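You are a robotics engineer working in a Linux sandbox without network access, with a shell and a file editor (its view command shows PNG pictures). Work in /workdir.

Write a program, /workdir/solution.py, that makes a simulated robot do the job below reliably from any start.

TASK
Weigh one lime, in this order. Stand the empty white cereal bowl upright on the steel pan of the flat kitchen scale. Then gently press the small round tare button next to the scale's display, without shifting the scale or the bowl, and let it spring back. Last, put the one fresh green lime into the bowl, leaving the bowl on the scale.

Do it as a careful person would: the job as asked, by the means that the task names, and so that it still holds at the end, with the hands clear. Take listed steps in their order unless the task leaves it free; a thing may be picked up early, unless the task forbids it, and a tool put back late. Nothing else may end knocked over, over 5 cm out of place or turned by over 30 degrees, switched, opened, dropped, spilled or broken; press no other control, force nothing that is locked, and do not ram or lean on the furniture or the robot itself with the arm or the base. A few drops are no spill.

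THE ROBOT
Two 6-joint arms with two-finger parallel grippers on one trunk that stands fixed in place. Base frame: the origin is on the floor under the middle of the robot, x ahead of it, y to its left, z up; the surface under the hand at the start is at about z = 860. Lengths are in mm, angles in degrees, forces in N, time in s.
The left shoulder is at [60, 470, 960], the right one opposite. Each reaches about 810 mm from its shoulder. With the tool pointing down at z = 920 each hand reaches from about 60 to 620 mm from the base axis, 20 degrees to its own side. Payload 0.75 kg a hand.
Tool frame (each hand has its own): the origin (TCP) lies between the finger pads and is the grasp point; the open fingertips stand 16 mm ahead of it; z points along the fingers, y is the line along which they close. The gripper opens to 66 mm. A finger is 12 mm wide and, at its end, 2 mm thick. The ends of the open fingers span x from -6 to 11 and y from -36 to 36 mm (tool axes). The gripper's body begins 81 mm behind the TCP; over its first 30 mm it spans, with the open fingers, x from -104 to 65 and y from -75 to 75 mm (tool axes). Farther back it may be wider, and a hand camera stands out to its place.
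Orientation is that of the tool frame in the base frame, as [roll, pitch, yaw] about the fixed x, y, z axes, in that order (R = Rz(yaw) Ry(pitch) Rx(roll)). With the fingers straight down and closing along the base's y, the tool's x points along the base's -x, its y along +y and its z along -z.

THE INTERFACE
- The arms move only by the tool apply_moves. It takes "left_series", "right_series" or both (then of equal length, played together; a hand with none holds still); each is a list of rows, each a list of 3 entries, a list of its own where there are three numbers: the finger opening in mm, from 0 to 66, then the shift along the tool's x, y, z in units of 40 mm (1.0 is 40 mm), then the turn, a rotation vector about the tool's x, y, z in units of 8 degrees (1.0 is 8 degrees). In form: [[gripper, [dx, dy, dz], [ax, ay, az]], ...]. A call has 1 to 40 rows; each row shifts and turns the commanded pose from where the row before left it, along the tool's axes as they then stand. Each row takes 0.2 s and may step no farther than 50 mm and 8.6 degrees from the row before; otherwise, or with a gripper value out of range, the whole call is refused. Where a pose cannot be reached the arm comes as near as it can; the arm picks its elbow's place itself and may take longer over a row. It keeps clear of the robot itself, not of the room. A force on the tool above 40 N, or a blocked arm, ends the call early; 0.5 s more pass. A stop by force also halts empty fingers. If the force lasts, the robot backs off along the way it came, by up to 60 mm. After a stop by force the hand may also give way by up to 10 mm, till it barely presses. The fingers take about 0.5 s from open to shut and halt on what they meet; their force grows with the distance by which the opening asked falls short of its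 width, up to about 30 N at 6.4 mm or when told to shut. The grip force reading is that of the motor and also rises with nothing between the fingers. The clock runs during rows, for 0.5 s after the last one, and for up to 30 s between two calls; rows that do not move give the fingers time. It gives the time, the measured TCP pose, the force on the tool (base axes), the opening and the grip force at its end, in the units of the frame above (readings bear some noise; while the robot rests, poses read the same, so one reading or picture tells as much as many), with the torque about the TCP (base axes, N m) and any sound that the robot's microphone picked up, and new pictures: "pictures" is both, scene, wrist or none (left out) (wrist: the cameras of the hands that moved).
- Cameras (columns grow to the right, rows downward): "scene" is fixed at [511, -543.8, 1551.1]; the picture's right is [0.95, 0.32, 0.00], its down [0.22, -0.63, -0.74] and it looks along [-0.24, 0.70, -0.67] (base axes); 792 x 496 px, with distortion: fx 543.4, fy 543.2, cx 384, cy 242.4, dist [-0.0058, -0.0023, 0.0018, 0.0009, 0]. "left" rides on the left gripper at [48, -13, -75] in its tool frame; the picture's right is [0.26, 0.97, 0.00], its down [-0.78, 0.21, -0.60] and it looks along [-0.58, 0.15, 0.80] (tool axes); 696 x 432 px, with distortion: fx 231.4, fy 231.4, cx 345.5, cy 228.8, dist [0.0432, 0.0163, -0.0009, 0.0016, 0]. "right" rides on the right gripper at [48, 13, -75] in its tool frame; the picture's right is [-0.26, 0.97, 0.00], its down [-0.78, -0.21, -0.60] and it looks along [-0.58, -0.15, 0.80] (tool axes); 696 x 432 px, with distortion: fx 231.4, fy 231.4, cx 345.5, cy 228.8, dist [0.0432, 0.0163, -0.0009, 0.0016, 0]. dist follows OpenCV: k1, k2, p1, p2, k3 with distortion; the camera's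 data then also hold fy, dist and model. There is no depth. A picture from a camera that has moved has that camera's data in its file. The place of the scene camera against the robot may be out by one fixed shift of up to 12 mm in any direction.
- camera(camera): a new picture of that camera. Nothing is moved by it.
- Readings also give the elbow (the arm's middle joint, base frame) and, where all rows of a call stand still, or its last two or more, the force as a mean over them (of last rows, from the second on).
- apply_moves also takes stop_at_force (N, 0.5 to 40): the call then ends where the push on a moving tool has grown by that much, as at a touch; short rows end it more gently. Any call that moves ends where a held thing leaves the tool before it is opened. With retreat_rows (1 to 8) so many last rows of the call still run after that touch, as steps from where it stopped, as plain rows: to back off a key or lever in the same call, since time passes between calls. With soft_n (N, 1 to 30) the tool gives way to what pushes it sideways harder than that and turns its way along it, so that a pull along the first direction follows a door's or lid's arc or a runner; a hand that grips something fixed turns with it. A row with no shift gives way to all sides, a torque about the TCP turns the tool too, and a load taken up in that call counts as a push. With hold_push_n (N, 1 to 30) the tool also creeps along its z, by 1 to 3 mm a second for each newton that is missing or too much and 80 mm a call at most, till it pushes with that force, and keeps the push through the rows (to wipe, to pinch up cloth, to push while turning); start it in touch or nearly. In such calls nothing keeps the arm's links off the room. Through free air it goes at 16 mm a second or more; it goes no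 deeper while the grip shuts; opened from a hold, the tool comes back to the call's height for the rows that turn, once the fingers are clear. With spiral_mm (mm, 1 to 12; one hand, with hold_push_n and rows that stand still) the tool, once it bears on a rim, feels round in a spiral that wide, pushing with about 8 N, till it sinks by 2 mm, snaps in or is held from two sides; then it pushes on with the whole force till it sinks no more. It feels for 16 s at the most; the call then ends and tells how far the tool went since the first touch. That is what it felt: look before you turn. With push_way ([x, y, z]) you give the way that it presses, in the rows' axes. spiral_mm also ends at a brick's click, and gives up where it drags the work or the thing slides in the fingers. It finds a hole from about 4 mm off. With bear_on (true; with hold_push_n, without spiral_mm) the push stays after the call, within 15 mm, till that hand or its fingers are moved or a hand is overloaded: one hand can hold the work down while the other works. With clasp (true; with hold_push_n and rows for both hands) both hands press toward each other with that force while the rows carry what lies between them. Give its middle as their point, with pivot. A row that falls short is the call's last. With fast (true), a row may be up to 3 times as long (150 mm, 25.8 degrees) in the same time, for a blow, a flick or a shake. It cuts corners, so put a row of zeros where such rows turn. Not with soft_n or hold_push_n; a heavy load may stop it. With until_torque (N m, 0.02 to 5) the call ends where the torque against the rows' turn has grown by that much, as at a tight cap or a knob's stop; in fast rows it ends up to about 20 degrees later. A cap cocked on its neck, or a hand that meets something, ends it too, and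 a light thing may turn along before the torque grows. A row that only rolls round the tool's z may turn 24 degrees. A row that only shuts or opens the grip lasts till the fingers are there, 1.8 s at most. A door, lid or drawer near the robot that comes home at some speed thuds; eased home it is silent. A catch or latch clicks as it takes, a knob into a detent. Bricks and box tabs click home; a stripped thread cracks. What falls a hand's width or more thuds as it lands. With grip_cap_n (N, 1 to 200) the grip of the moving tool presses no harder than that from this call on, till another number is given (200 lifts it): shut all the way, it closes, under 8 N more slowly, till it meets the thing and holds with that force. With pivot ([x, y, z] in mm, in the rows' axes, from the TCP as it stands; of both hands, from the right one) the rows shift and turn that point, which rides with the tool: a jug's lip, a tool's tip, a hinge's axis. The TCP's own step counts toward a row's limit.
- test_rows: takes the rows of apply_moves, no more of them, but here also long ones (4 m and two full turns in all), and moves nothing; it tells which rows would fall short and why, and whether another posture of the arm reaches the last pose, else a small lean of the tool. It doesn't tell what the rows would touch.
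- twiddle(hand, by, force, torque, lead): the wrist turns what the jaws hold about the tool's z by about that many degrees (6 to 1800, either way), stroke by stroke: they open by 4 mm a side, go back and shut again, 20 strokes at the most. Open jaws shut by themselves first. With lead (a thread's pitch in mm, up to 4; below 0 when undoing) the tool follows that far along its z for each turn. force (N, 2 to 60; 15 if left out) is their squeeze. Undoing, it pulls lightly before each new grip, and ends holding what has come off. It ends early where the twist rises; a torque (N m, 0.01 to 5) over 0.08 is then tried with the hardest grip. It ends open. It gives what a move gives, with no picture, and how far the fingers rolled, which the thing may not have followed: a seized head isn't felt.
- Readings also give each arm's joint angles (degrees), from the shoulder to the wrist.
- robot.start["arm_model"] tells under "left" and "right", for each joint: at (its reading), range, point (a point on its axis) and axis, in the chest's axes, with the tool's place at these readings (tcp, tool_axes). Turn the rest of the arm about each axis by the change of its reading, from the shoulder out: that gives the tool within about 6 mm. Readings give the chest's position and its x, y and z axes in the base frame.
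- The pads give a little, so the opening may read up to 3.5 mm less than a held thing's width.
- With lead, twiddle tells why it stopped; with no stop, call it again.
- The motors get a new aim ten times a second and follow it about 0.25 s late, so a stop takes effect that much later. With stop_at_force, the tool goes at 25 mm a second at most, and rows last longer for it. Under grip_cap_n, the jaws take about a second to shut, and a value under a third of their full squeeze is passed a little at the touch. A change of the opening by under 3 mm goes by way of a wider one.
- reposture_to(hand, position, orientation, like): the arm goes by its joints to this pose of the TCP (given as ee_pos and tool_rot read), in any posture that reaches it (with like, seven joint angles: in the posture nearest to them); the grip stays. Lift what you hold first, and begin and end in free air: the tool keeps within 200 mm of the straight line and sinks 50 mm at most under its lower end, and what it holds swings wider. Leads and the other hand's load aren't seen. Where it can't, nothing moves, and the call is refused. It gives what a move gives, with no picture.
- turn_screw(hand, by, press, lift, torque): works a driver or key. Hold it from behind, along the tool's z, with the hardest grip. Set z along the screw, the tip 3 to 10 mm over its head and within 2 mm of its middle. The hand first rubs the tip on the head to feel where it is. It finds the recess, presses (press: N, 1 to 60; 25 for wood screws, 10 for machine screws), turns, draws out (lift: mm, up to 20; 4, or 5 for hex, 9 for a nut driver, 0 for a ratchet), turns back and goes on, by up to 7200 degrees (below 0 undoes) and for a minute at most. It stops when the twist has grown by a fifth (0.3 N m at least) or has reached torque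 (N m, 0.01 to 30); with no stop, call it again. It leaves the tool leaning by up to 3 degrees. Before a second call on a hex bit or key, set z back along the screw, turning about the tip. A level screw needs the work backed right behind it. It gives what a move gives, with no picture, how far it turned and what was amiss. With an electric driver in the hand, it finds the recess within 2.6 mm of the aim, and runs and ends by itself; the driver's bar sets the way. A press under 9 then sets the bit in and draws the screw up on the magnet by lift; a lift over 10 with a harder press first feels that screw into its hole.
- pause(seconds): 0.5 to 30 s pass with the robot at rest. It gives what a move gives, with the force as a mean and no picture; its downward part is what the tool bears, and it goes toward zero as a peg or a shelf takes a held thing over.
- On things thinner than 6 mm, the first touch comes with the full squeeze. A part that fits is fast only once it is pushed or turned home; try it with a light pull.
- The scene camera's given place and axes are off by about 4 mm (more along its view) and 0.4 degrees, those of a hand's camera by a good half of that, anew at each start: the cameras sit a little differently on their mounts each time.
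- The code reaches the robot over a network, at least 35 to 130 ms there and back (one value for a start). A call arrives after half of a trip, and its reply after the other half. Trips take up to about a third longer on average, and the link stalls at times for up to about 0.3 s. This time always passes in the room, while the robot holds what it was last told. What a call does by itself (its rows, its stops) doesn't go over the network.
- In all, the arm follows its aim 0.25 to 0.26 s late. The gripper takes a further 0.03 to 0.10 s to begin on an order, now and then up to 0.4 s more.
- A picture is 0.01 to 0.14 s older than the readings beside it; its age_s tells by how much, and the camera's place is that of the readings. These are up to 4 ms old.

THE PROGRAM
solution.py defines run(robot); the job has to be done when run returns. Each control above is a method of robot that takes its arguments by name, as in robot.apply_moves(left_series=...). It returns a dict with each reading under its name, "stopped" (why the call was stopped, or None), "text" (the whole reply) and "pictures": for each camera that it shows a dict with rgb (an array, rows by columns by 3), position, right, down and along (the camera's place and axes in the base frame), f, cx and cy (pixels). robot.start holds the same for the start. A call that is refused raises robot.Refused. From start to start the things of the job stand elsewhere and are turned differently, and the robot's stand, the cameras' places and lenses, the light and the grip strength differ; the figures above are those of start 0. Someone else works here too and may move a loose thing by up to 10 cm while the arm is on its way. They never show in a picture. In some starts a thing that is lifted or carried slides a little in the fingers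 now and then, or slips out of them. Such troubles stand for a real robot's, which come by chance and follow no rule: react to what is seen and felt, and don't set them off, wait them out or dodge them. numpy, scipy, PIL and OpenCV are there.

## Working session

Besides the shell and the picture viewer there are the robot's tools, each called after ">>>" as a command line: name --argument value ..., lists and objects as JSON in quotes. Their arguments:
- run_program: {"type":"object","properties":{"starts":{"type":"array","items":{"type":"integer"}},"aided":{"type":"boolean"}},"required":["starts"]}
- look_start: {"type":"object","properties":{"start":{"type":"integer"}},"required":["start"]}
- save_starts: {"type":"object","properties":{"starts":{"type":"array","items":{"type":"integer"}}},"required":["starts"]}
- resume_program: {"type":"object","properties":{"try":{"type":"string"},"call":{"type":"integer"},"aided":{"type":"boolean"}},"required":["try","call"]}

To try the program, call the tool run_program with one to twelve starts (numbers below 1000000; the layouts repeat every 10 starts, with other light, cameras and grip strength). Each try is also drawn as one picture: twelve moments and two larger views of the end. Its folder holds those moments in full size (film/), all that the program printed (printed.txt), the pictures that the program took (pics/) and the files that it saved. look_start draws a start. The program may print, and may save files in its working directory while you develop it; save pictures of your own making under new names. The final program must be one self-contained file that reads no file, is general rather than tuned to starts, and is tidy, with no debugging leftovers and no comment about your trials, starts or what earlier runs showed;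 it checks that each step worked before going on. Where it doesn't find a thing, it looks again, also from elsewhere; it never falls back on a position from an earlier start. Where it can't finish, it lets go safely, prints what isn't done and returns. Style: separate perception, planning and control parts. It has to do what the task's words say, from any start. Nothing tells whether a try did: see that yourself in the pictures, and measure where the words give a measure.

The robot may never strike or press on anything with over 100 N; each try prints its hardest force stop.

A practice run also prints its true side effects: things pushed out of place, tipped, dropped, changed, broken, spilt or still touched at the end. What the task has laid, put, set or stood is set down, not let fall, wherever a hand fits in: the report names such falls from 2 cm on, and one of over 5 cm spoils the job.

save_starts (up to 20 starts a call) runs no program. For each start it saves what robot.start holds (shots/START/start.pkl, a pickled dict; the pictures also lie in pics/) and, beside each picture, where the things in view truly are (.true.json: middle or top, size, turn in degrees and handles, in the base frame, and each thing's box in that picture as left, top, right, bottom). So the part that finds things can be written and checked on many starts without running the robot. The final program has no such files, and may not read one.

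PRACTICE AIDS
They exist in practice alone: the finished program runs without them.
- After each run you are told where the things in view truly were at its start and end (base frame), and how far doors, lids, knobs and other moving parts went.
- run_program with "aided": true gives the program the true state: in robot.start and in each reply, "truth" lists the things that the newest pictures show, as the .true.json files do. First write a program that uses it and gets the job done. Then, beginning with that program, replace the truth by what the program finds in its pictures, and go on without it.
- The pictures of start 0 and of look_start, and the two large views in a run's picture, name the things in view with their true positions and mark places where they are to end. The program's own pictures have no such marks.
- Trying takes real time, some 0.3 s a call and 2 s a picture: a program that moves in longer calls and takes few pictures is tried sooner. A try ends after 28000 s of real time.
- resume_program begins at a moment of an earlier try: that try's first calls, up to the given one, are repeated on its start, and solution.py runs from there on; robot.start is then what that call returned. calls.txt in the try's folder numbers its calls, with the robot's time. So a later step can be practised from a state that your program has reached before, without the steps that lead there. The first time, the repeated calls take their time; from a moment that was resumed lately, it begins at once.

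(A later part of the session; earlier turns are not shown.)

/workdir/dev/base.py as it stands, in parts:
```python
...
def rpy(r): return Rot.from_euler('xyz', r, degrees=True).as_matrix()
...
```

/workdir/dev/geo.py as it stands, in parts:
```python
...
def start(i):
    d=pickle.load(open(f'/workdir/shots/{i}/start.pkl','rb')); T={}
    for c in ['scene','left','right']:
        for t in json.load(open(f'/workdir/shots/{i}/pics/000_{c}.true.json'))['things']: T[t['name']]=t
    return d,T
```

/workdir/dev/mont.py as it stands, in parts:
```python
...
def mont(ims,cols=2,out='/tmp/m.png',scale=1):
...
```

View /tmp/m.png

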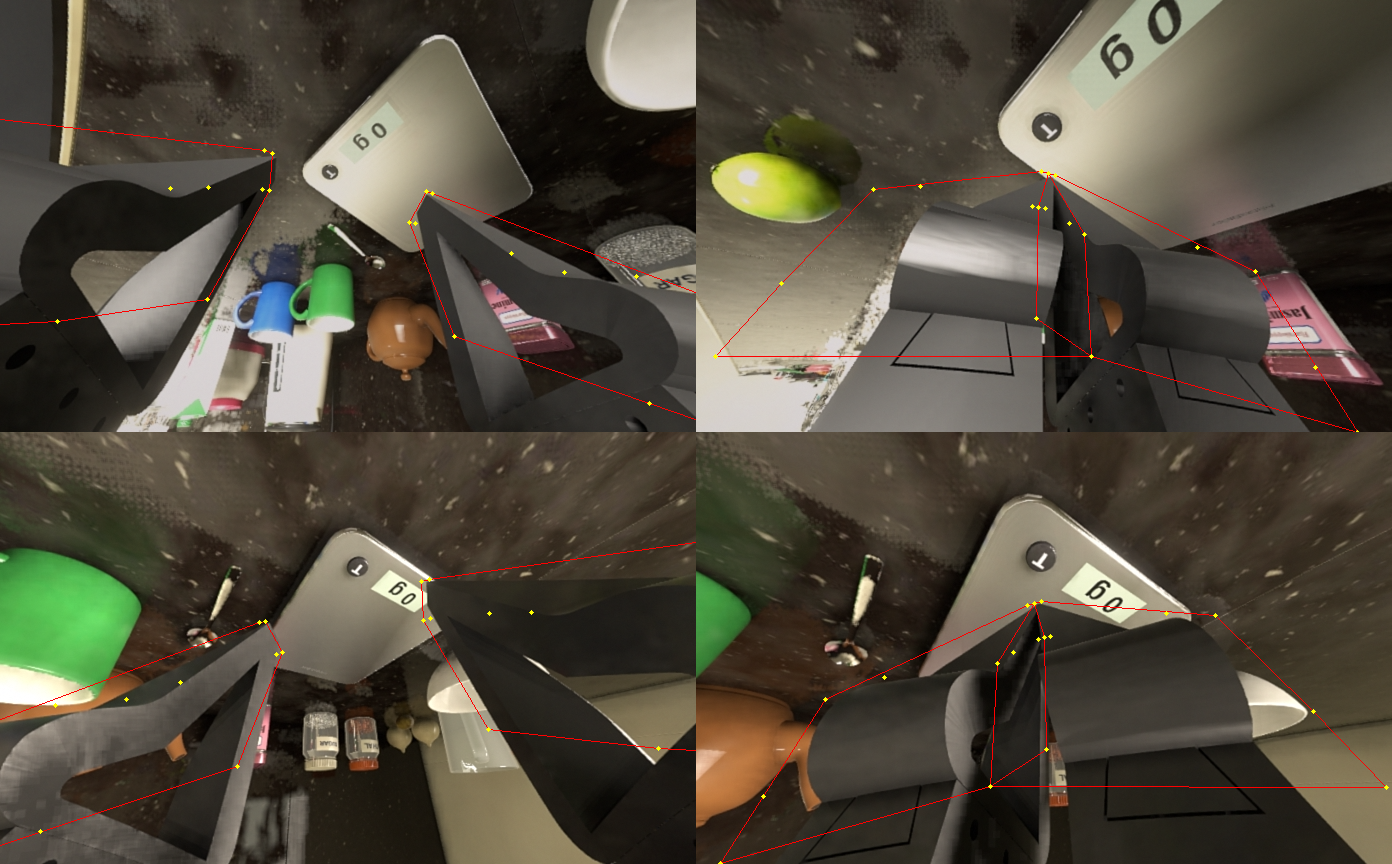

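```bash
cd /workdir/dev; cat > p1.py <<'EOF'
import math
from dataclasses import dataclass, field, replace

import cv2
import numpy as np
from scipy.spatial.transform import Rotation

COUNTER_Z = 860.0
SCALE_HEIGHT = 18.0
SCALE_HALF = (110.0, 85.0)
SCALE_CORNER = 20.0
PAN_CENTRE = np.array([18.0, 0.0, 0.0])
DISPLAY_CENTRE = np.array([-86.0, 0.0, 0.0])
DISPLAY_HALF = (12.0, 30.0)
BUTTON_TOP = np.array([-86.0, -55.0, 3.0])
BUTTON_RADIUS = 9.0
BOWL_RADIUS = 74.5
BOWL_HEIGHT = 68.0
FINGER_HULL = np.array([(11, 0, 16), (-6, 0, 16), (11, 3, 16), (-6, 3, 16), (22, 0, -35), (22, 23, -35),
                        (25, 24, -45), (25, 0, -45), (20, 24, -58), (-6, 0, -40), (-6, 0, -70)], float)
UP = np.array([0.0, 0.0, 1.0])


def turn(vector_deg):
    return Rotation.from_rotvec(vector_deg, degrees=True).as_matrix()


def unit(v):
    return v / np.maximum(np.linalg.norm(v, axis=-1, keepdims=True), 1e-9)


def sample(image, uv):
    """Bilinear samples of an image at pixel positions of shape (rows, columns, 2); zero outside."""
    uv = uv.astype(np.float32)
    return cv2.remap(image, uv[..., 0], uv[..., 1], cv2.INTER_LINEAR)


class View:
    """A picture with its camera, in the base frame as the robot reads it."""

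    def __init__(self, picture, tool=None):
        self.rgb = np.ascontiguousarray(picture["rgb"][..., :3])
        self.origin = np.array(picture["position"], float)
        axes = np.array([picture["right"], picture["down"], picture["along"]], float).T
        self.axes = Rotation.from_matrix(axes).as_matrix()
        self.focal = np.array([picture["f"], picture.get("fy", picture["f"])], float)
        self.centre = np.array([picture["cx"], picture["cy"]], float)
        self.dist = np.array(picture.get("dist", np.zeros(5)), float)
        self.tool = tool
        self.pivot = self.origin if tool is None else tool[0]
        self.lab = cv2.cvtColor(cv2.GaussianBlur(self.rgb.astype(np.float32) / 255, (0, 0), 0.7), cv2.COLOR_RGB2Lab)
        self.free = np.ones(self.rgb.shape[:2], np.float32)
        if tool is not None:
            self._mask_fingers(*tool)

    def _mask_fingers(self, position, axes, opening):
        for side in (-1, 1):
            hull = (FINGER_HULL + [0, opening / 2, 0]) * [1, side, 1]
            uv = np.clip(self.project(hull @ axes.T + position), -2000, 2000)
            self.hide(np.vstack([uv, uv + [0, 600]]))

    def hide(self, uv, margin=8):
        hull = cv2.convexHull(np.clip(uv, -3000, 3000).astype(np.int32))
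        cv2.fillConvexPoly(self.free, hull, 0)
        cv2.polylines(self.free, [hull], True, 0, 2 * margin)

    def project(self, points):
        q = (points - self.origin) @ self.axes
        xy = q[..., :2] / np.maximum(q[..., 2:], 1.0)
        xy = xy * np.minimum(1.0, 2.5 / np.maximum(np.linalg.norm(xy, axis=-1, keepdims=True), 1e-9))
        x, y = xy[..., 0], xy[..., 1]
        k1, k2, p1, p2, k3 = self.dist
        r2 = x * x + y * y
        gain = 1 + r2 * (k1 + r2 * (k2 + r2 * k3))
        bent = np.stack([x * gain + 2 * p1 * x * y + p2 * (r2 + 2 * x * x),
                         y * gain + 2 * p2 * x * y + p1 * (r2 + 2 * y * y)], -1)
        return bent * self.focal + self.centre

    def rays(self, uv):
        bent = ((np.asarray(uv, float) - self.centre) / self.focal).reshape(-1, 1, 2)
        xy = cv2.undistortPointsIter(bent, np.eye(3), self.dist, None, None, (cv2.TERM_CRITERIA_COUNT, 20, 0))
        return unit(np.c_[xy.reshape(-1, 2), np.ones(len(xy))]) @ self.axes.T

    def read(self, points, tilt):
        """Where level-frame points appear to lie when the hand is tilted against its reading."""
        return (points - self.pivot) @ turn([*tilt, 0]).T + self.pivot


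@dataclass
class Outline:
    """Edge points of a thing in its own frame, with outward normals."""
    points: np.ndarray
    normals: np.ndarray
    part: np.ndarray


def rounded_box(centre, half, radius, step, part):
    points, normals = [], []
    for quarter, (sx, sy) in enumerate([(1, 1), (-1, 1), (-1, -1), (1, -1)]):
        corner = np.array([sx * (half[0] - radius), sy * (half[1] - radius)])
        count = round(radius * math.pi / 2 / step)
        for angle in (quarter + (np.arange(count) + 0.5) / max(count, 1)) * math.pi / 2:
            normals.append([math.cos(angle), math.sin(angle)])
            points.append(corner + radius * np.array(normals[-1]))
        angle = (quarter + 1) * math.pi / 2
        normal = np.array([math.cos(angle), math.sin(angle)])
        length = 2 * (half[quarter % 2] - radius)
        count = round(length / step)
        for s in (np.arange(count) + 0.5) / max(count, 1) * length:
            normals.append(normal)
            points.append(corner + radius * normal + s * np.array([-normal[1], normal[0]]))
    flat = np.zeros((len(points), 1))
    return np.hstack([points, flat]) + centre, np.hstack([normals, flat]), np.full(len(points), part)


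def outline_of(*boxes):
    return Outline(*(np.concatenate(parts) for parts in zip(*(rounded_box(*b, i) for i, b in enumerate(boxes)))))


SCALE_OUTLINE = outline_of((np.zeros(3), SCALE_HALF, SCALE_CORNER, 5.0),
                           (DISPLAY_CENTRE, DISPLAY_HALF, 0.0, 3.0),
                           (BUTTON_TOP - [0, 0, 0.5], (BUTTON_RADIUS,) * 2, BUTTON_RADIUS, 2.0))
RIM_OUTLINE = outline_of((np.zeros(3), (BOWL_RADIUS,) * 2, BOWL_RADIUS, 4.0))


@dataclass
class Sighting:
    """A thing's place in the levelled frame of a view; tilt is the hand's error against its reading."""
    position: np.ndarray
    yaw: float = 0.0
    tilt: np.ndarray = field(default_factory=lambda: np.zeros(2))
    support: float = 0.0
    seen: float = 0.0

    def place(self, local):
        return local @ turn([0, 0, self.yaw]).T + self.position

    def vector(self):
        return np.r_[self.position, self.yaw, self.tilt]


def find_edges(view, uv, normals, reach):
    """Offset along each normal to the likeliest edge, and that edge's contrast."""
    offsets = np.arange(-reach - 1, reach + 1.25, 0.5)
    line = uv[:, None] + normals[:, None] * offsets[:, None]
    along = normals[:, None, ::-1] * [-1, 1]
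    before, on, after = (sample(view.lab, line + k * along) for k in (-1.5, 0, 1.5))
    profile = (before + on + after) / 3
    across = np.linalg.norm(profile[:, 4:] - profile[:, :-4], axis=-1) / 2
    sideways = np.linalg.norm(after - before, axis=-1)[:, 2:-2] / 3
    contrast = np.maximum(across - sideways, 0)
    offsets = offsets[2:-2]
    clear = sample(view.free, line) > 0.99
    contrast *= clear[:, 4:] & clear[:, :-4]
    padded = np.pad(contrast, ((0, 0), (1, 1)), constant_values=np.inf)
    peaks = (contrast >= padded[:, :-2]) & (contrast >= padded[:, 2:])
    merit = peaks * np.sqrt(contrast) * np.exp(-0.5 * (offsets / reach) ** 2)
    best = merit.argmax(1)
    rows = np.arange(len(uv))
    low, mid, high = (contrast[rows, np.clip(best + k, 0, len(offsets) - 1)] for k in (-1, 0, 1))
    shift = 0.25 * (high - low) / np.maximum(2 * mid - low - high, 1e-3)
    return offsets[best] + np.clip(shift, -0.25, 0.25), mid * peaks[rows, best]


def fit_outline(view, outline, guess, spread, prior=None, reaches=(10, 7, 5, 3, 2.5)):
    """Robustly draws the outline onto the picture's edges; spread is the prior's doubt in each unknown."""
    def pixels(v, local=outline.points):
        return view.project(view.read(local @ turn([0, 0, v[3]]).T + v[:3], v[4:]))

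    v = guess.vector()
    anchor = (prior or guess).vector()
    stiffness = 1 / np.square(spread)
    tangents = np.cross(UP, outline.normals)
    for reach in reaches:
        uv = pixels(v)
        normals = unit(pixels(v, outline.points + 0.5 * tangents) - uv)[:, ::-1] * [-1, 1]
        offset, contrast = find_edges(view, uv, normals, reach)
        target = uv + offset[:, None] * normals
        trust = np.clip(contrast / 3.0, 0, 1) ** 2
        for _ in range(3):
            now = pixels(v)
            miss = np.sum((target - now) * normals, 1)
            slope = np.stack([np.sum((pixels(v + 0.05 * e) - now) * normals, 1) / 0.05 for e in np.eye(6)], 1)
            weight = 0.1 * trust / (1 + (miss / (0.3 * reach)) ** 2) ** 2
            v = v + np.linalg.solve(slope.T @ (slope * weight[:, None]) + np.diag(stiffness),
                                    slope.T @ (weight * miss) + stiffness * (anchor - v))
    visible = sample(view.free, pixels(v)[None])[0] > 0.99
    hits = visible & (np.abs(miss) < 1.5) & (contrast > 1.0)
    return Sighting(v[:3], v[3], v[4:], hits.sum() / max(visible.sum(), 1), visible.mean())


def top_view(view, centre, tilt, half, cell):
    """The picture laid flat on the level plane through centre: Lab colours, validity and the cells' places."""
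    steps = np.arange(-half, half + cell / 2, cell)
    grid = centre + np.stack(np.broadcast_arrays(steps[:, None], steps[None, :], 0.0), -1)
    uv = view.project(view.read(grid, tilt))
    return sample(view.lab, uv), sample(view.free, uv) > 0.99, grid


def search_outline(view, outline, centre, tilt, radius, yaws, count=4, cell=2.0):
    """The best few places for an outline within radius of centre, by matching edge directions."""
    extent = np.linalg.norm(outline.points[:, :2], axis=1).max() + cell
    flat, valid, grid = top_view(view, centre, tilt, radius + extent, cell)
    flat = cv2.GaussianBlur(flat, (0, 0), 0.8)
    gx, gy = np.gradient(flat, axis=(0, 1))
    doubled = np.sum((gx + 1j * gy) ** 2, -1) * cv2.erode(valid.astype(np.uint8), np.ones((5, 5)))
    doubled /= np.abs(doubled) + 3.0 ** 2
    fields = [cv2.GaussianBlur(f.astype(np.float32), (0, 0), 1.2) for f in (doubled.real, doubled.imag)]
    middle = math.ceil(extent / cell)
    best, best_yaw = np.full(valid.shape, -1.0), np.zeros(valid.shape)
    for yaw in yaws:
        spin = turn([0, 0, yaw])
        cells = np.rint((outline.points @ spin.T)[:, :2] / cell).astype(int) + middle
        normals = outline.normals @ spin.T
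        wanted = (normals[:, 0] + 1j * normals[:, 1]) ** 2 / len(normals)
        score = 0
        for image, values in zip(fields, (wanted.real, wanted.imag)):
            kernel = np.zeros((2 * middle + 1,) * 2, np.float32)
            np.add.at(kernel, tuple(cells.T), values)
            score = score + cv2.filter2D(image, -1, kernel, borderType=cv2.BORDER_CONSTANT)
        best_yaw[score > best] = yaw
        best = np.maximum(best, score)
    best[np.linalg.norm(grid - centre, axis=-1) > radius] = -1
    found = []
    for _ in range(count):
        peak = np.unravel_index(best.argmax(), best.shape)
        found.append(Sighting(grid[peak], best_yaw[peak], np.array(tilt, float), best[peak]))
        best[np.linalg.norm(grid - grid[peak], axis=-1) < 10] = -1
    return found
EOF
cat > cal.py <<'EOF'
from p1 import *; from geo import start,rpy; from mont import mont; import pickle,time
np.set_printoptions(suppress=True,precision=1,linewidth=200)
def draw(v,o,s,im=None):
    im=v.rgb[...,::-1].copy() if im is None else im
    for u in v.project(v.read(s.place(o.points),s.tilt)): cv2.circle(im,tuple(np.clip(u*8,-1e5,1e5).astype(int)),7,(0,0,255),-1,cv2.LINE_AA,3)
    return im
def wview(r,h): return View(r['pictures'][h],(np.array(r[h+'_ee_pos']),rpy(r[h+'_tool_rot']),r[h+'_gripper_width']))
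if __name__=='__main__':
 ims=[]
 for n in [1,3,5]:
  d,T=start(n); L=pickle.load(open(f'../runs/003_start{n}/log.pkl','rb'))
  c=np.array(T['kitchen scale']['centre'])+[0,0,9]
  for e in L:
    r=e['reply']; h=e['side']
    if h not in r['pictures']: continue
    v=wview(r,h); t=time.time(); C=[]
    for a in (-3,0,3):
      for b in (-3,0,3): C+=search_outline(v,SCALE_OUTLINE,c,(a,b),40,range(-8,9,4),1)
    C.sort(key=lambda s:-s.support)
    F=[fit_outline(v,SCALE_OUTLINE,s,[50,50,15,10,6,6],Sighting(c)) for s in C[:3]]
    s=max(F,key=lambda s:s.support*s.seen)
    # true pose of tool
    E=(turn([*s.tilt,0])@turn([0,0,s.yaw])).T; p,R,_=v.tool
    tp=c+turn([0,0,-s.yaw])@(p-s.position); rv=Rotation.from_matrix(E).as_rotvec(degrees=True)
    print(n,h[0],np.array(r[h+'_joint angles'])[[0,1,3,5,6]].round(),f'{s.support:.2f} {s.seen:.2f}','dp',tp-p,'rot base',rv,'tool',R.T@rv, 'dp tool',R.T@(tp-p))
    ims.append(draw(v,SCALE_OUTLINE,s))
 mont([ims[i] for i in (20,24,29,30,35,39)],2)
EOF
time python3 cal.py
```

```text
1 l [ 59.  33.  40. 106.   0.] 0.93 0.78 dp [ 2.3 -1.7 -1. ] rot base [ 1.6 -2.4 -1. ] tool [-2.9  0.1  1. ] dp tool [-2.7  1.   1. ]
1 l [58. 32. 51. 84.  0.] 0.97 0.88 dp [ 1.2 -2.8  0.6] rot base [ 2.3 -2.6 -1.6] tool [-3.   0.6  2.3] dp tool [-3.1 -0.4  0.2]
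1 l [59. 31. 64. 63.  0.] 0.92 0.80 dp [-1.8 -3.2 -0.1] rot base [ 2.2 -3.  -2.1] tool [-2.6  0.3  3.4] dp tool [-1.6 -3.2  0.8]
1 l [59. 33. 54. 83.  0.] 0.92 0.86 dp [ 1.7 -2.9  0.8] rot base [ 2.3 -2.5 -1.8] tool [-3.   0.6  2.4] dp tool [-3.5 -0.1 -0.2]
1 l [ 59.  38.  51.  66. -40.] 0.94 0.54 dp [-2.1 -3.5 -2.7] rot base [ 2.1 -3.3 -1.4] tool [-2.3  2.   2.9] dp tool [-2.8 -2.4  3.2]
1 l [59. 39. 50. 66. 40.] 0.90 0.81 dp [-0.6 -1.9  1.4] rot base [ 1.7 -2.7 -1.6] tool [-1.7 -1.3  2.8] dp tool [-0.4 -2.3 -0.7]
1 l [58. 43. 42. 70. 85.] 0.99 0.69 dp [ 1.5 -3.2 -0.5] rot base [ 2.6 -2.9 -1.5] tool [-1.  -2.8  3. ] dp tool [ 0.1 -3.   2. ]
1 l [58. 28. 79. 40. -0.] 0.90 0.63 dp [-4.6 -4.1 -0.7] rot base [ 2.  -3.1 -2.3] tool [-1.8  0.1  4. ] dp tool [-0.5 -6.1  1.2]
1 l [58. 48. 39. 74.  0.] 0.91 0.48 dp [-1.1 -3.8 -0.2] rot base [ 2.6 -2.9 -0.5] tool [-3.4  0.7  1.8] dp tool [-2.4 -2.9  1.1]
1 l [58. 49. 40. 71.  0.] 0.92 0.45 dp [-1.8 -2.8  1. ] rot base [ 2.4 -2.7 -0.7] tool [-3.1  0.6  1.9] dp tool [-1.7 -3.  -0.4]
1 r [49.  7. 81. 92. -0.] 0.96 0.65 dp [ 3.3 -0.9 -4.7] rot base [-4.1 -1.3 -1.8] tool [3.7 2.3 1.8] dp tool [-1.4 -3.1  4.7]
1 r [50.  4. 91. 71. -0.] 0.91 0.68 dp [ 2.7 -0.8 -5.8] rot base [-3.8 -0.8 -1.3] tool [3.3 2.4 0.5] dp tool [ 0.3 -2.6  5.9]
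1 r [ 50.   5. 100.  51.   0.] 0.90 0.65 dp [ 2.6 -0.3 -4.6] rot base [-3.8 -0.1 -0.3] tool [ 2.5  2.8 -0.8] dp tool [ 0.6 -2.2  4.8]
1 r [50.  7. 93. 70. -0.] 0.92 0.62 dp [ 2.7 -1.3 -4.7] rot base [-3.8 -0.9 -1.2] tool [3.3 2.4 0.7] dp tool [ 0.1 -3.   4.8]
1 r [50. 12. 93. 50. 40.] 0.87 0.85 dp [ 2.2 -1.9 -4.1] rot base [-3.3 -0.  -0.5] tool [ 3.2  0.5 -0.5] dp tool [-0.5 -3.3  3.7]
1 r [ 50.  12.  93.  50. -40.] 0.94 0.90 dp [ 0.6 -0.8 -5.5] rot base [-3.3  0.  -0.7] tool [ 0.1  3.4 -0.2] dp tool [2.6 0.9 4.9]
1 r [50. 16. 87. 52. 85.] 0.92 0.72 dp [ 2.5 -2.5 -4. ] rot base [-3.6 -0.1 -0.6] tool [ 2.9 -2.2 -0.5] dp tool [-3.3 -2.3  3.5]
1 r [ 50.   6. 111.  29.  -0.] 0.90 0.59 dp [-1.9 -3.6 -3.4] rot base [-2.7  1.   0.1] tool [ 0.8  2.7 -0.7] dp tool [ 5.2 -0.9  0.6]
1 r [50. 18. 89. 52. -0.] 0.80 0.52 dp [ 4.7 -2.2 -6.4] rot base [-2.5  1.3 -0.4] tool [0.7 2.7 0.2] dp tool [ 1.  -5.1  6.4]
1 r [50. 21. 89. 50. -0.] 0.74 0.45 dp [ 3.2 -2.1 -4.5] rot base [-2.8  0.6 -0.4] tool [ 1.4  2.5 -0.1] dp tool [ 1.1 -3.8  4.4]
3 l [ 52.  34.  40. 106.   0.] 0.95 0.76 dp [1.1 8.5 0.6] rot base [-1.2  1.9 -2.2] tool [2.3 0.2 2.2] dp tool [ 6.   6.1 -0.7]
3 l [52. 28. 58. 81.  0.] 0.92 0.85 dp [2.  8.1 1.3] rot base [-0.8  2.  -2. ] tool [2.5 0.5 1.5] dp tool [ 4.7  6.6 -2.4]
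3 l [52. 28. 68. 61.  0.] 0.95 0.84 dp [1.5 6.4 1.4] rot base [ 0.1  1.5 -1.5] tool [1.6 1.  1. ] dp tool [ 3.2  5.1 -2.8]
3 l [52. 30. 58. 82.  0.] 0.93 0.82 dp [1.8 7.  1.5] rot base [-0.9  2.  -2. ] tool [2.4 0.5 1.6] dp tool [ 4.1  5.7 -2.3]
3 l [ 52.  35.  57.  64. -40.] 0.94 0.57 dp [ 1.8  3.3 -1.7] rot base [ 0.1  0.8 -1.1] tool [ 1.1 -0.2  0.8] dp tool [3.8 1.3 0.9]
3 l [52. 36. 56. 64. 40.] 0.94 0.83 dp [1.4 6.9 1.9] rot base [-0.1  1.6 -1.5] tool [0.9 1.9 0.8] dp tool [-0.8  6.3 -3.7]
3 l [52. 41. 46. 68. 84.] 1.00 0.60 dp [1.7 5.6 0.5] rot base [ 0.5  1.6 -1.8] tool [-1.2  1.7  1.3] dp tool [-4.5  3.3 -1.9]
3 l [52. 26. 83. 38.  0.] 0.96 0.78 dp [2.9 6.7 0.8] rot base [ 0.4  1.2 -0.8] tool [1.1 1.  0.3] dp tool [ 2.4  6.4 -2.6]
3 l [52. 43. 48. 70. -0.] 0.93 0.54 dp [1.4 6.6 1.4] rot base [-0.5  1.3 -1.5] tool [1.7 0.4 0.9] dp tool [ 3.6  5.2 -2.8]
3 l [52. 46. 45. 69. -0.] 0.93 0.47 dp [1.8 5.9 1.5] rot base [-0.1  1.4 -1.1] tool [1.5 0.8 0.6] dp tool [ 2.9  5.  -2.6]
3 r [49. 22. 58. 99.  0.] 0.99 0.66 dp [ 3.9  4.4 -4.5] rot base [-3.3 -2.6 -1.5] tool [4.2 0.8 1.5] dp tool [-5.9 -0.1  4.5]
3 r [49. 19. 71. 77. -0.] 0.95 0.66 dp [ 3.8  4.1 -5.3] rot base [-2.9 -2.4 -1. ] tool [3.9 0.6 0.2] dp tool [-4.2 -0.2  6.4]
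3 r [49. 18. 81. 57. -0.] 0.91 0.65 dp [ 3.2  4.6 -4.5] rot base [-2.7 -2.1 -0.4] tool [ 3.3  0.7 -1. ] dp tool [-3.3  0.6  6.4]
3 r [49. 21. 73. 76. -0.] 0.95 0.62 dp [ 4.2  4.  -5.3] rot base [-2.8 -2.5 -0.9] tool [3.9 0.5 0.2] dp tool [-4.7 -0.5  6.3]
3 r [49. 26. 72. 57. 39.] 0.89 0.86 dp [ 3.   0.1 -3.3] rot base [-2.3 -1.8 -0.4] tool [ 2.5 -1.3 -0.9] dp tool [-1.8 -1.4  3.8]
3 r [ 49.  26.  72.  57. -40.] 0.94 0.84 dp [ 1.2  6.  -4. ] rot base [-2.5 -2.  -0.5] tool [ 2.   2.5 -0.9] dp tool [-4.4  0.3  5.9]
3 r [49. 30. 65. 60. 85.] 0.91 0.74 dp [ 1.4 -0.8 -4.4] rot base [-2.9 -1.6 -0.3] tool [ 1.4 -2.8 -1. ] dp tool [-1.5 -1.7  4.1]
3 r [49. 18. 94. 34. -0.] 0.86 0.60 dp [ 3.5  6.6 -5.7] rot base [-2.1 -1.7  0.9] tool [ 1.7  0.5 -2.3] dp tool [-2.9  1.7  8.8]
3 r [49. 32. 66. 62. -0.] 0.82 0.60 dp [ 8.2  2.5 -5.3] rot base [-2.   0.6 -0.1] tool [ 0.8  1.9 -0.2] dp tool [-5.  -4.6  7.5]
3 r [49. 35. 65. 60. -0.] 0.75 0.52 dp [ 6.5  1.9 -4.5] rot base [-1.4  0.5 -0. ] tool [ 0.5  1.4 -0.1] dp tool [-3.8 -3.7  6.1]
5 l [ 55.  35.  37. 108.   0.] 0.97 0.79 dp [ 0.9 -3.2  0.7] rot base [ 3.6 -3.   0.6] tool [-4.5  1.2 -0.6] dp tool [-3.1 -1.1 -0.7]
5 l [55. 37. 39. 89.  0.] 0.98 0.89 dp [-0.3 -2.2 -0.1] rot base [ 3.4 -2.9  0.3] tool [-4.3  1.1  0.8] dp tool [-1.5 -1.5  0.5]
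5 l [55. 37. 52. 68.  0.] 0.94 0.82 dp [-4.1 -2.6 -1.7] rot base [ 3.4 -3.2 -0.7] tool [-3.9  0.9  2.4] dp tool [ 0.9 -4.9  1.5]
5 l [55. 40. 40. 89.  0.] 0.97 0.84 dp [ 0.1 -1.4 -0.3] rot base [ 3.1 -2.9 -0.1] tool [-4.1  0.9  0.8] dp tool [-1.1 -0.7  0.5]
5 l [ 55.  45.  39.  72. -40.] 0.92 0.61 dp [-3.4 -2.6 -4.2] rot base [ 3.4 -3.6  0.3] tool [-3.1  3.5  1.7] dp tool [-1.5 -4.3  3.9]
5 l [55. 45. 38. 72. 40.] 0.91 0.83 dp [-3.6 -3.5 -0.8] rot base [ 2.9 -2.9 -0.2] tool [-3.2 -1.8  1.9] dp tool [ 2.9 -4.   1. ]
5 l [55. 45. 39. 71. 85.] 0.98 0.61 dp [-1.1 -5.2 -0.5] rot base [ 3.  -2.9 -0.2] tool [-1.1 -3.6  1.9] dp tool [ 3.6 -3.4  2. ]
5 l [55. 34. 70. 44.  0.] 0.93 0.73 dp [-7.2 -4.6 -2.7] rot base [ 3.2 -3.  -1.7] tool [-2.7  0.9  3.7] dp tool [ 1.9 -8.5  2.1]
5 l [55. 46. 42. 73.  0.] 0.93 0.59 dp [-4.  -3.  -1.1] rot base [ 3.7 -3.  -0.4] tool [-4.2  1.3  2. ] dp tool [ 0.2 -5.   1.1]
5 l [55. 50. 39. 71.  0.] 0.91 0.50 dp [-3.6 -2.8 -3.1] rot base [ 4.  -3.3 -0.4] tool [-4.5  1.3  2.1] dp tool [ 0.9 -4.5  3. ]
5 r [46. 14. 71. 95.  0.] 1.00 0.78 dp [-3.   0.7  1.7] rot base [ 0.5  0.7 -1.7] tool [-0.8  0.1  1.7] dp tool [ 1.6  2.7 -1.7]
5 r [46. 11. 82. 73.  0.] 0.99 0.76 dp [-2.7 -1.2  0.4] rot base [ 0.9  0.9 -2. ] tool [-0.7 -0.   2.2] dp tool [ 2.6  1.1 -1. ]
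5 r [46. 11. 92. 53.  0.] 0.92 0.70 dp [-1.5 -3.3  0.9] rot base [ 0.8  1.1 -2. ] tool [-0.4  0.2  2.4] dp tool [ 2.8 -1.2 -2.3]
5 r [46. 13. 85. 72.  0.] 0.97 0.70 dp [-2.2 -1.2  1.1] rot base [ 0.8  0.8 -2.2] tool [-0.8 -0.   2.4] dp tool [ 2.1  0.7 -1.5]
5 r [46. 18. 84. 53. 40.] 0.90 0.86 dp [-2.3 -4.2  3.3] rot base [ 0.9  1.6 -2.1] tool [-0.3  0.8  2.6] dp tool [ 1.4 -2.7 -5. ]
5 r [ 46.  18.  84.  53. -40.] 0.94 0.85 dp [-0.9 -4.4  1.1] rot base [ 1.3  1.1 -2.3] tool [-0.3 -0.5  2.8] dp tool [ 3.8  0.  -2.6]
5 r [46. 22. 78. 55. 84.] 0.99 0.75 dp [-1.8 -1.9  5.3] rot base [ 0.4  1.7 -1.9] tool [0.8 0.6 2.3] dp tool [-0.  -0.1 -5.9]
5 r [ 46.  12. 103.  31.   0.] 0.92 0.60 dp [ 1.6 -4.3 -0.9] rot base [ 1.   1.2 -1.9] tool [-0.2  0.1  2.4] dp tool [ 2.2 -4.1 -0.4]
5 r [46. 25. 79. 56. -0.] 0.89 0.60 dp [ 2.5 -5.2  2.3] rot base [ 1.5  3.3 -1.9] tool [-2.6  1.2  3. ] dp tool [ 1.1 -5.4 -2.9]
5 r [46. 28. 78. 54. -0.] 0.80 0.49 dp [ 0.8 -4.8  3.3] rot base [ 1.2  2.2 -2.3] tool [-1.5  0.7  3. ] dp tool [ 1.6 -3.9 -4.1]
real	0m50.523s
user	0m50.194s
sys	0m0.402s
```

View /tmp/m.png

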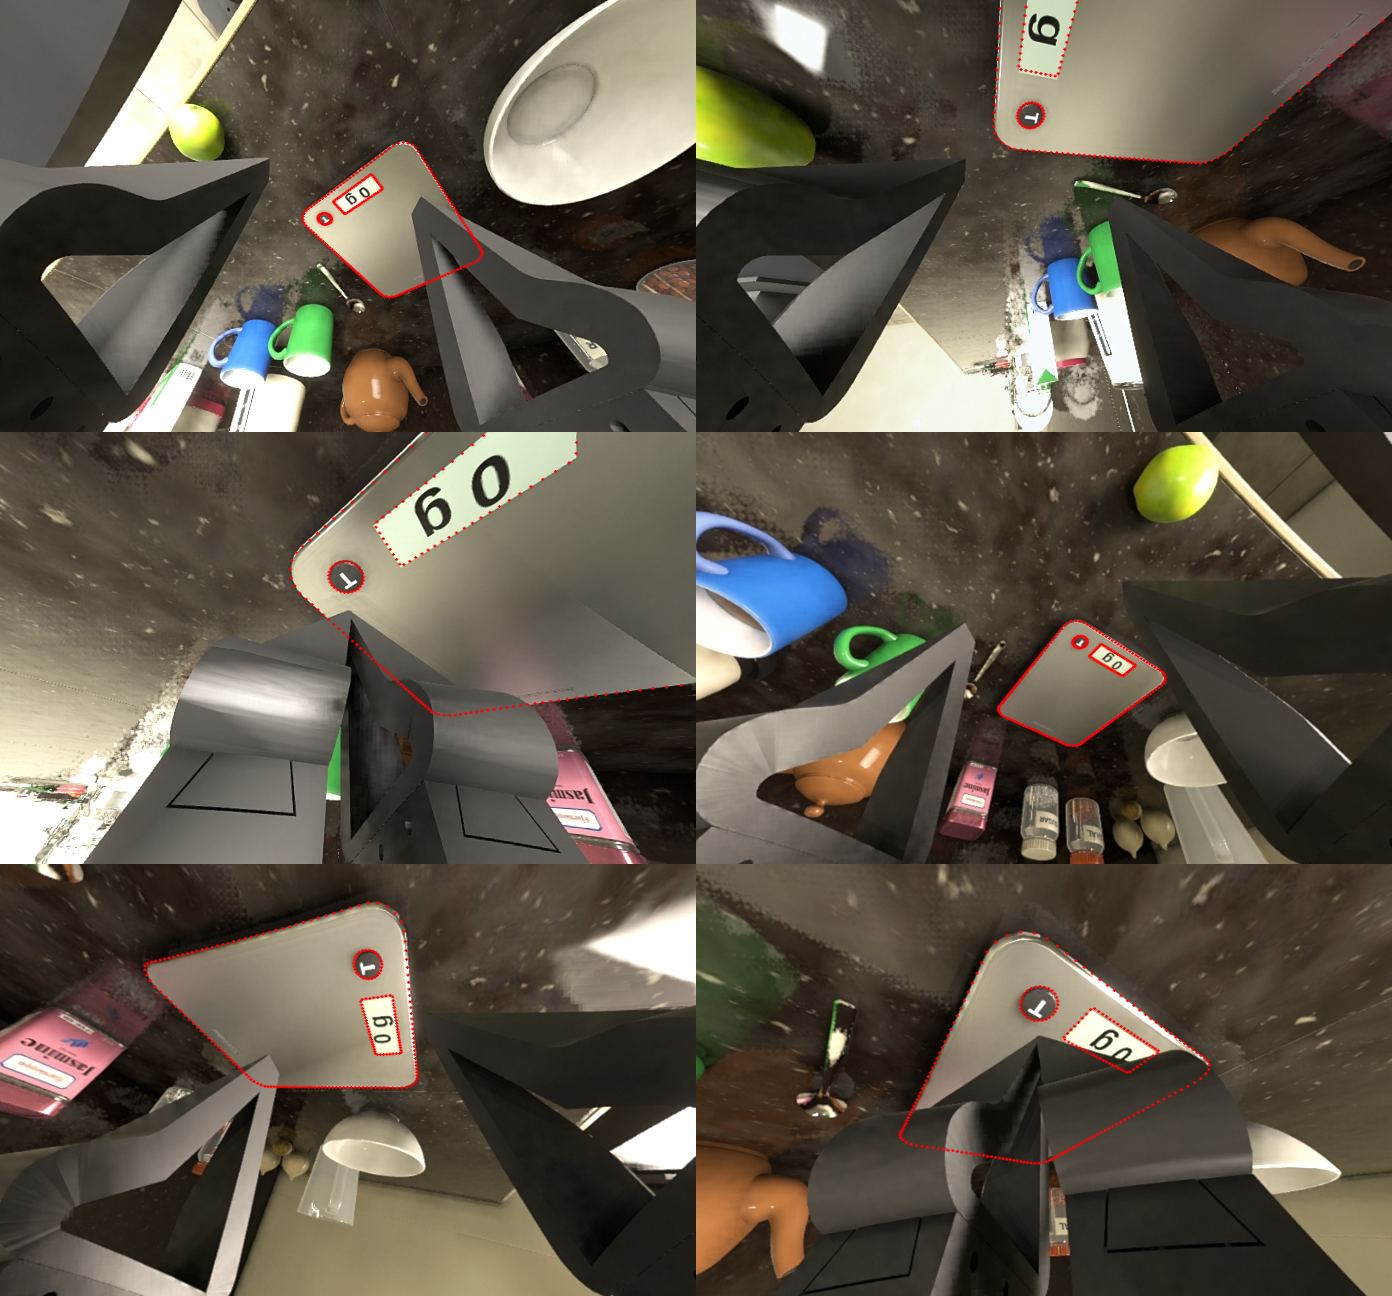

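```bash
cd /workdir/dev; cat > ba.py <<'EOF'
from cal import *
from scipy.optimize import least_squares
from scipy.sparse import lil_matrix
np.set_printoptions(suppress=True,precision=2,linewidth=200)
V=[]
for n in [1,3,5]:
  d,T=start(n); L=pickle.load(open(f'../runs/003_start{n}/log.pkl','rb'))
  c=np.array(T['kitchen scale']['centre'])+[0,0,9]
  for e in L:
    r=e['reply']; h=e['side']
    if h not in r['pictures']: continue
    v=wview(r,h); C=[]
    for a in (-3,0,3):
      for b in (-3,0,3): C+=search_outline(v,SCALE_OUTLINE,c,(a,b),30,range(-4,5,4),1)
    C.sort(key=lambda s:-s.support)
    s=max([fit_outline(v,SCALE_OUTLINE,s,[50,50,15,10,6,6],Sighting(c)) for s in C[:2]],key=lambda s:s.support*s.seen)
    V.append([v,s.vector(),c])
O=SCALE_OUTLINE
def model(m):
    P=O.points.copy(); a=O.part==0; d=O.part==1; b=O.part==2
    P[a,2]+=m[0]
    cor=a&(np.abs(O.normals[:,0]*O.normals[:,1])>1e-3)
    P[cor]+=m[1]*(O.normals[cor]-np.sign(O.normals[cor]))
    P[d]=(P[d]-DISPLAY_CENTRE)*[1+m[2]/12,1+m[3]/30,1]+DISPLAY_CENTRE+[m[4],0,0]
    P[b]+=O.normals[b]*m[5]+m[6:9]
    return P
m=np.zeros(9)
def pix(v,x,P): return v.project(v.read(P@turn([0,0,x[3]]).T+x[:3],x[4:]))
for it in range(3):
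    P=model(m); D=[]
    for v,x,c in V:
        uv=pix(v,x,P); n=unit(pix(v,x,P+0.5*np.cross(UP,O.normals))-uv)[:,::-1]*[-1,1]
        off,con=find_edges(v,uv,n,3); k=con>1.5
        D.append((k,(uv+off[:,None]*n)[k],n[k]))
    def res(z):
        P=model(z[:9]); return np.concatenate([np.sum((pix(V[i][0],z[9+6*i:15+6*i],P[k])-t)*n,1) for i,(k,t,n) in enumerate(D)])
    S=lil_matrix((sum(d[0].sum() for d in D),9+6*len(V)),dtype=int); a=0
    for i,d in enumerate(D): b=a+d[0].sum(); S[a:b,:9]=1; S[a:b,9+6*i:15+6*i]=1; a=b
    r=least_squares(res,np.r_[m,np.concatenate([v[1] for v in V])],jac_sparsity=S,loss='cauchy',f_scale=0.5,x_scale='jac',max_nfev=25)
    m=r.x[:9]
    for i in range(len(V)): V[i][1]=r.x[9+6*i:15+6*i]
    print(m,np.median(np.abs(r.fun)))
for v,x,c in V[10:20]+V[30:40]: print(x[:3]-c,x[3:])
v,x,c=V[39]; im=cv2.resize(v.rgb[:220,200:540,::-1],None,fx=4,fy=4,interpolation=cv2.INTER_CUBIC)
for u in pix(v,x,model(m)): cv2.circle(im,tuple(((u-[200,0]+0.5)*4-0.5).astype(int)),2,(0,0,255),-1)
cv2.imwrite('/tmp/m.png',im)
EOF
time python3 ba.py
```

```text
[-0.38  0.63  0.11  0.15  0.38  0.04  0.1   0.04 -0.8 ] 0.19447924857126053
[-0.69  0.86  0.08  0.15  0.57  0.08  0.26  0.11 -1.14] 0.17569871244504043
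[-1.    1.06  0.06  0.13  0.72  0.09  0.42  0.16 -1.36] 0.1651341921943295
[-9.2   5.65  5.81] [1.8  4.12 1.3 ]
[-7.22  3.67  6.83] [1.18 3.78 0.68]
[-4.58  1.03  5.61] [0.39 3.8  0.05]
[-7.29  4.15  5.52] [1.03 3.82 0.7 ]
[-4.36  2.75  5.14] [ 0.68  3.26 -0.13]
[-2.38  2.21  6.42] [ 0.77  3.23 -0.11]
[-3.87  3.56  4.8 ] [0.77 3.57 0.16]
[1.45 4.43 2.92] [ 0.23  2.72 -1.34]
[-5.25  2.61  6.84] [ 0.32  2.66 -1.45]
[-3.84  2.35  5.63] [ 0.25  2.96 -1.01]
[-9.1  -0.41  5.69] [1.54 3.32 2.61]
[-7.41 -1.76  6.39] [0.99 2.9  2.29]
[-5.42 -3.9   5.21] [0.32 2.75 1.96]
[-7.56 -1.86  6.16] [0.86 2.82 2.39]
[-5.02  0.35  3.99] [0.43 2.4  1.57]
[-2.84 -4.96  4.93] [0.56 2.42 1.86]
[-2.65  1.41  5.22] [0.47 2.87 1.53]
[-3.31 -8.08  5.93] [-0.81  2.09  1.48]
[-8.22 -2.08  5.31] [ 0.04  1.88 -0.72]
[-6.6  -2.12  5.15] [ 0.04  1.83 -0.68]
real	0m57.627s
user	0m56.769s
sys	0m0.910s
```

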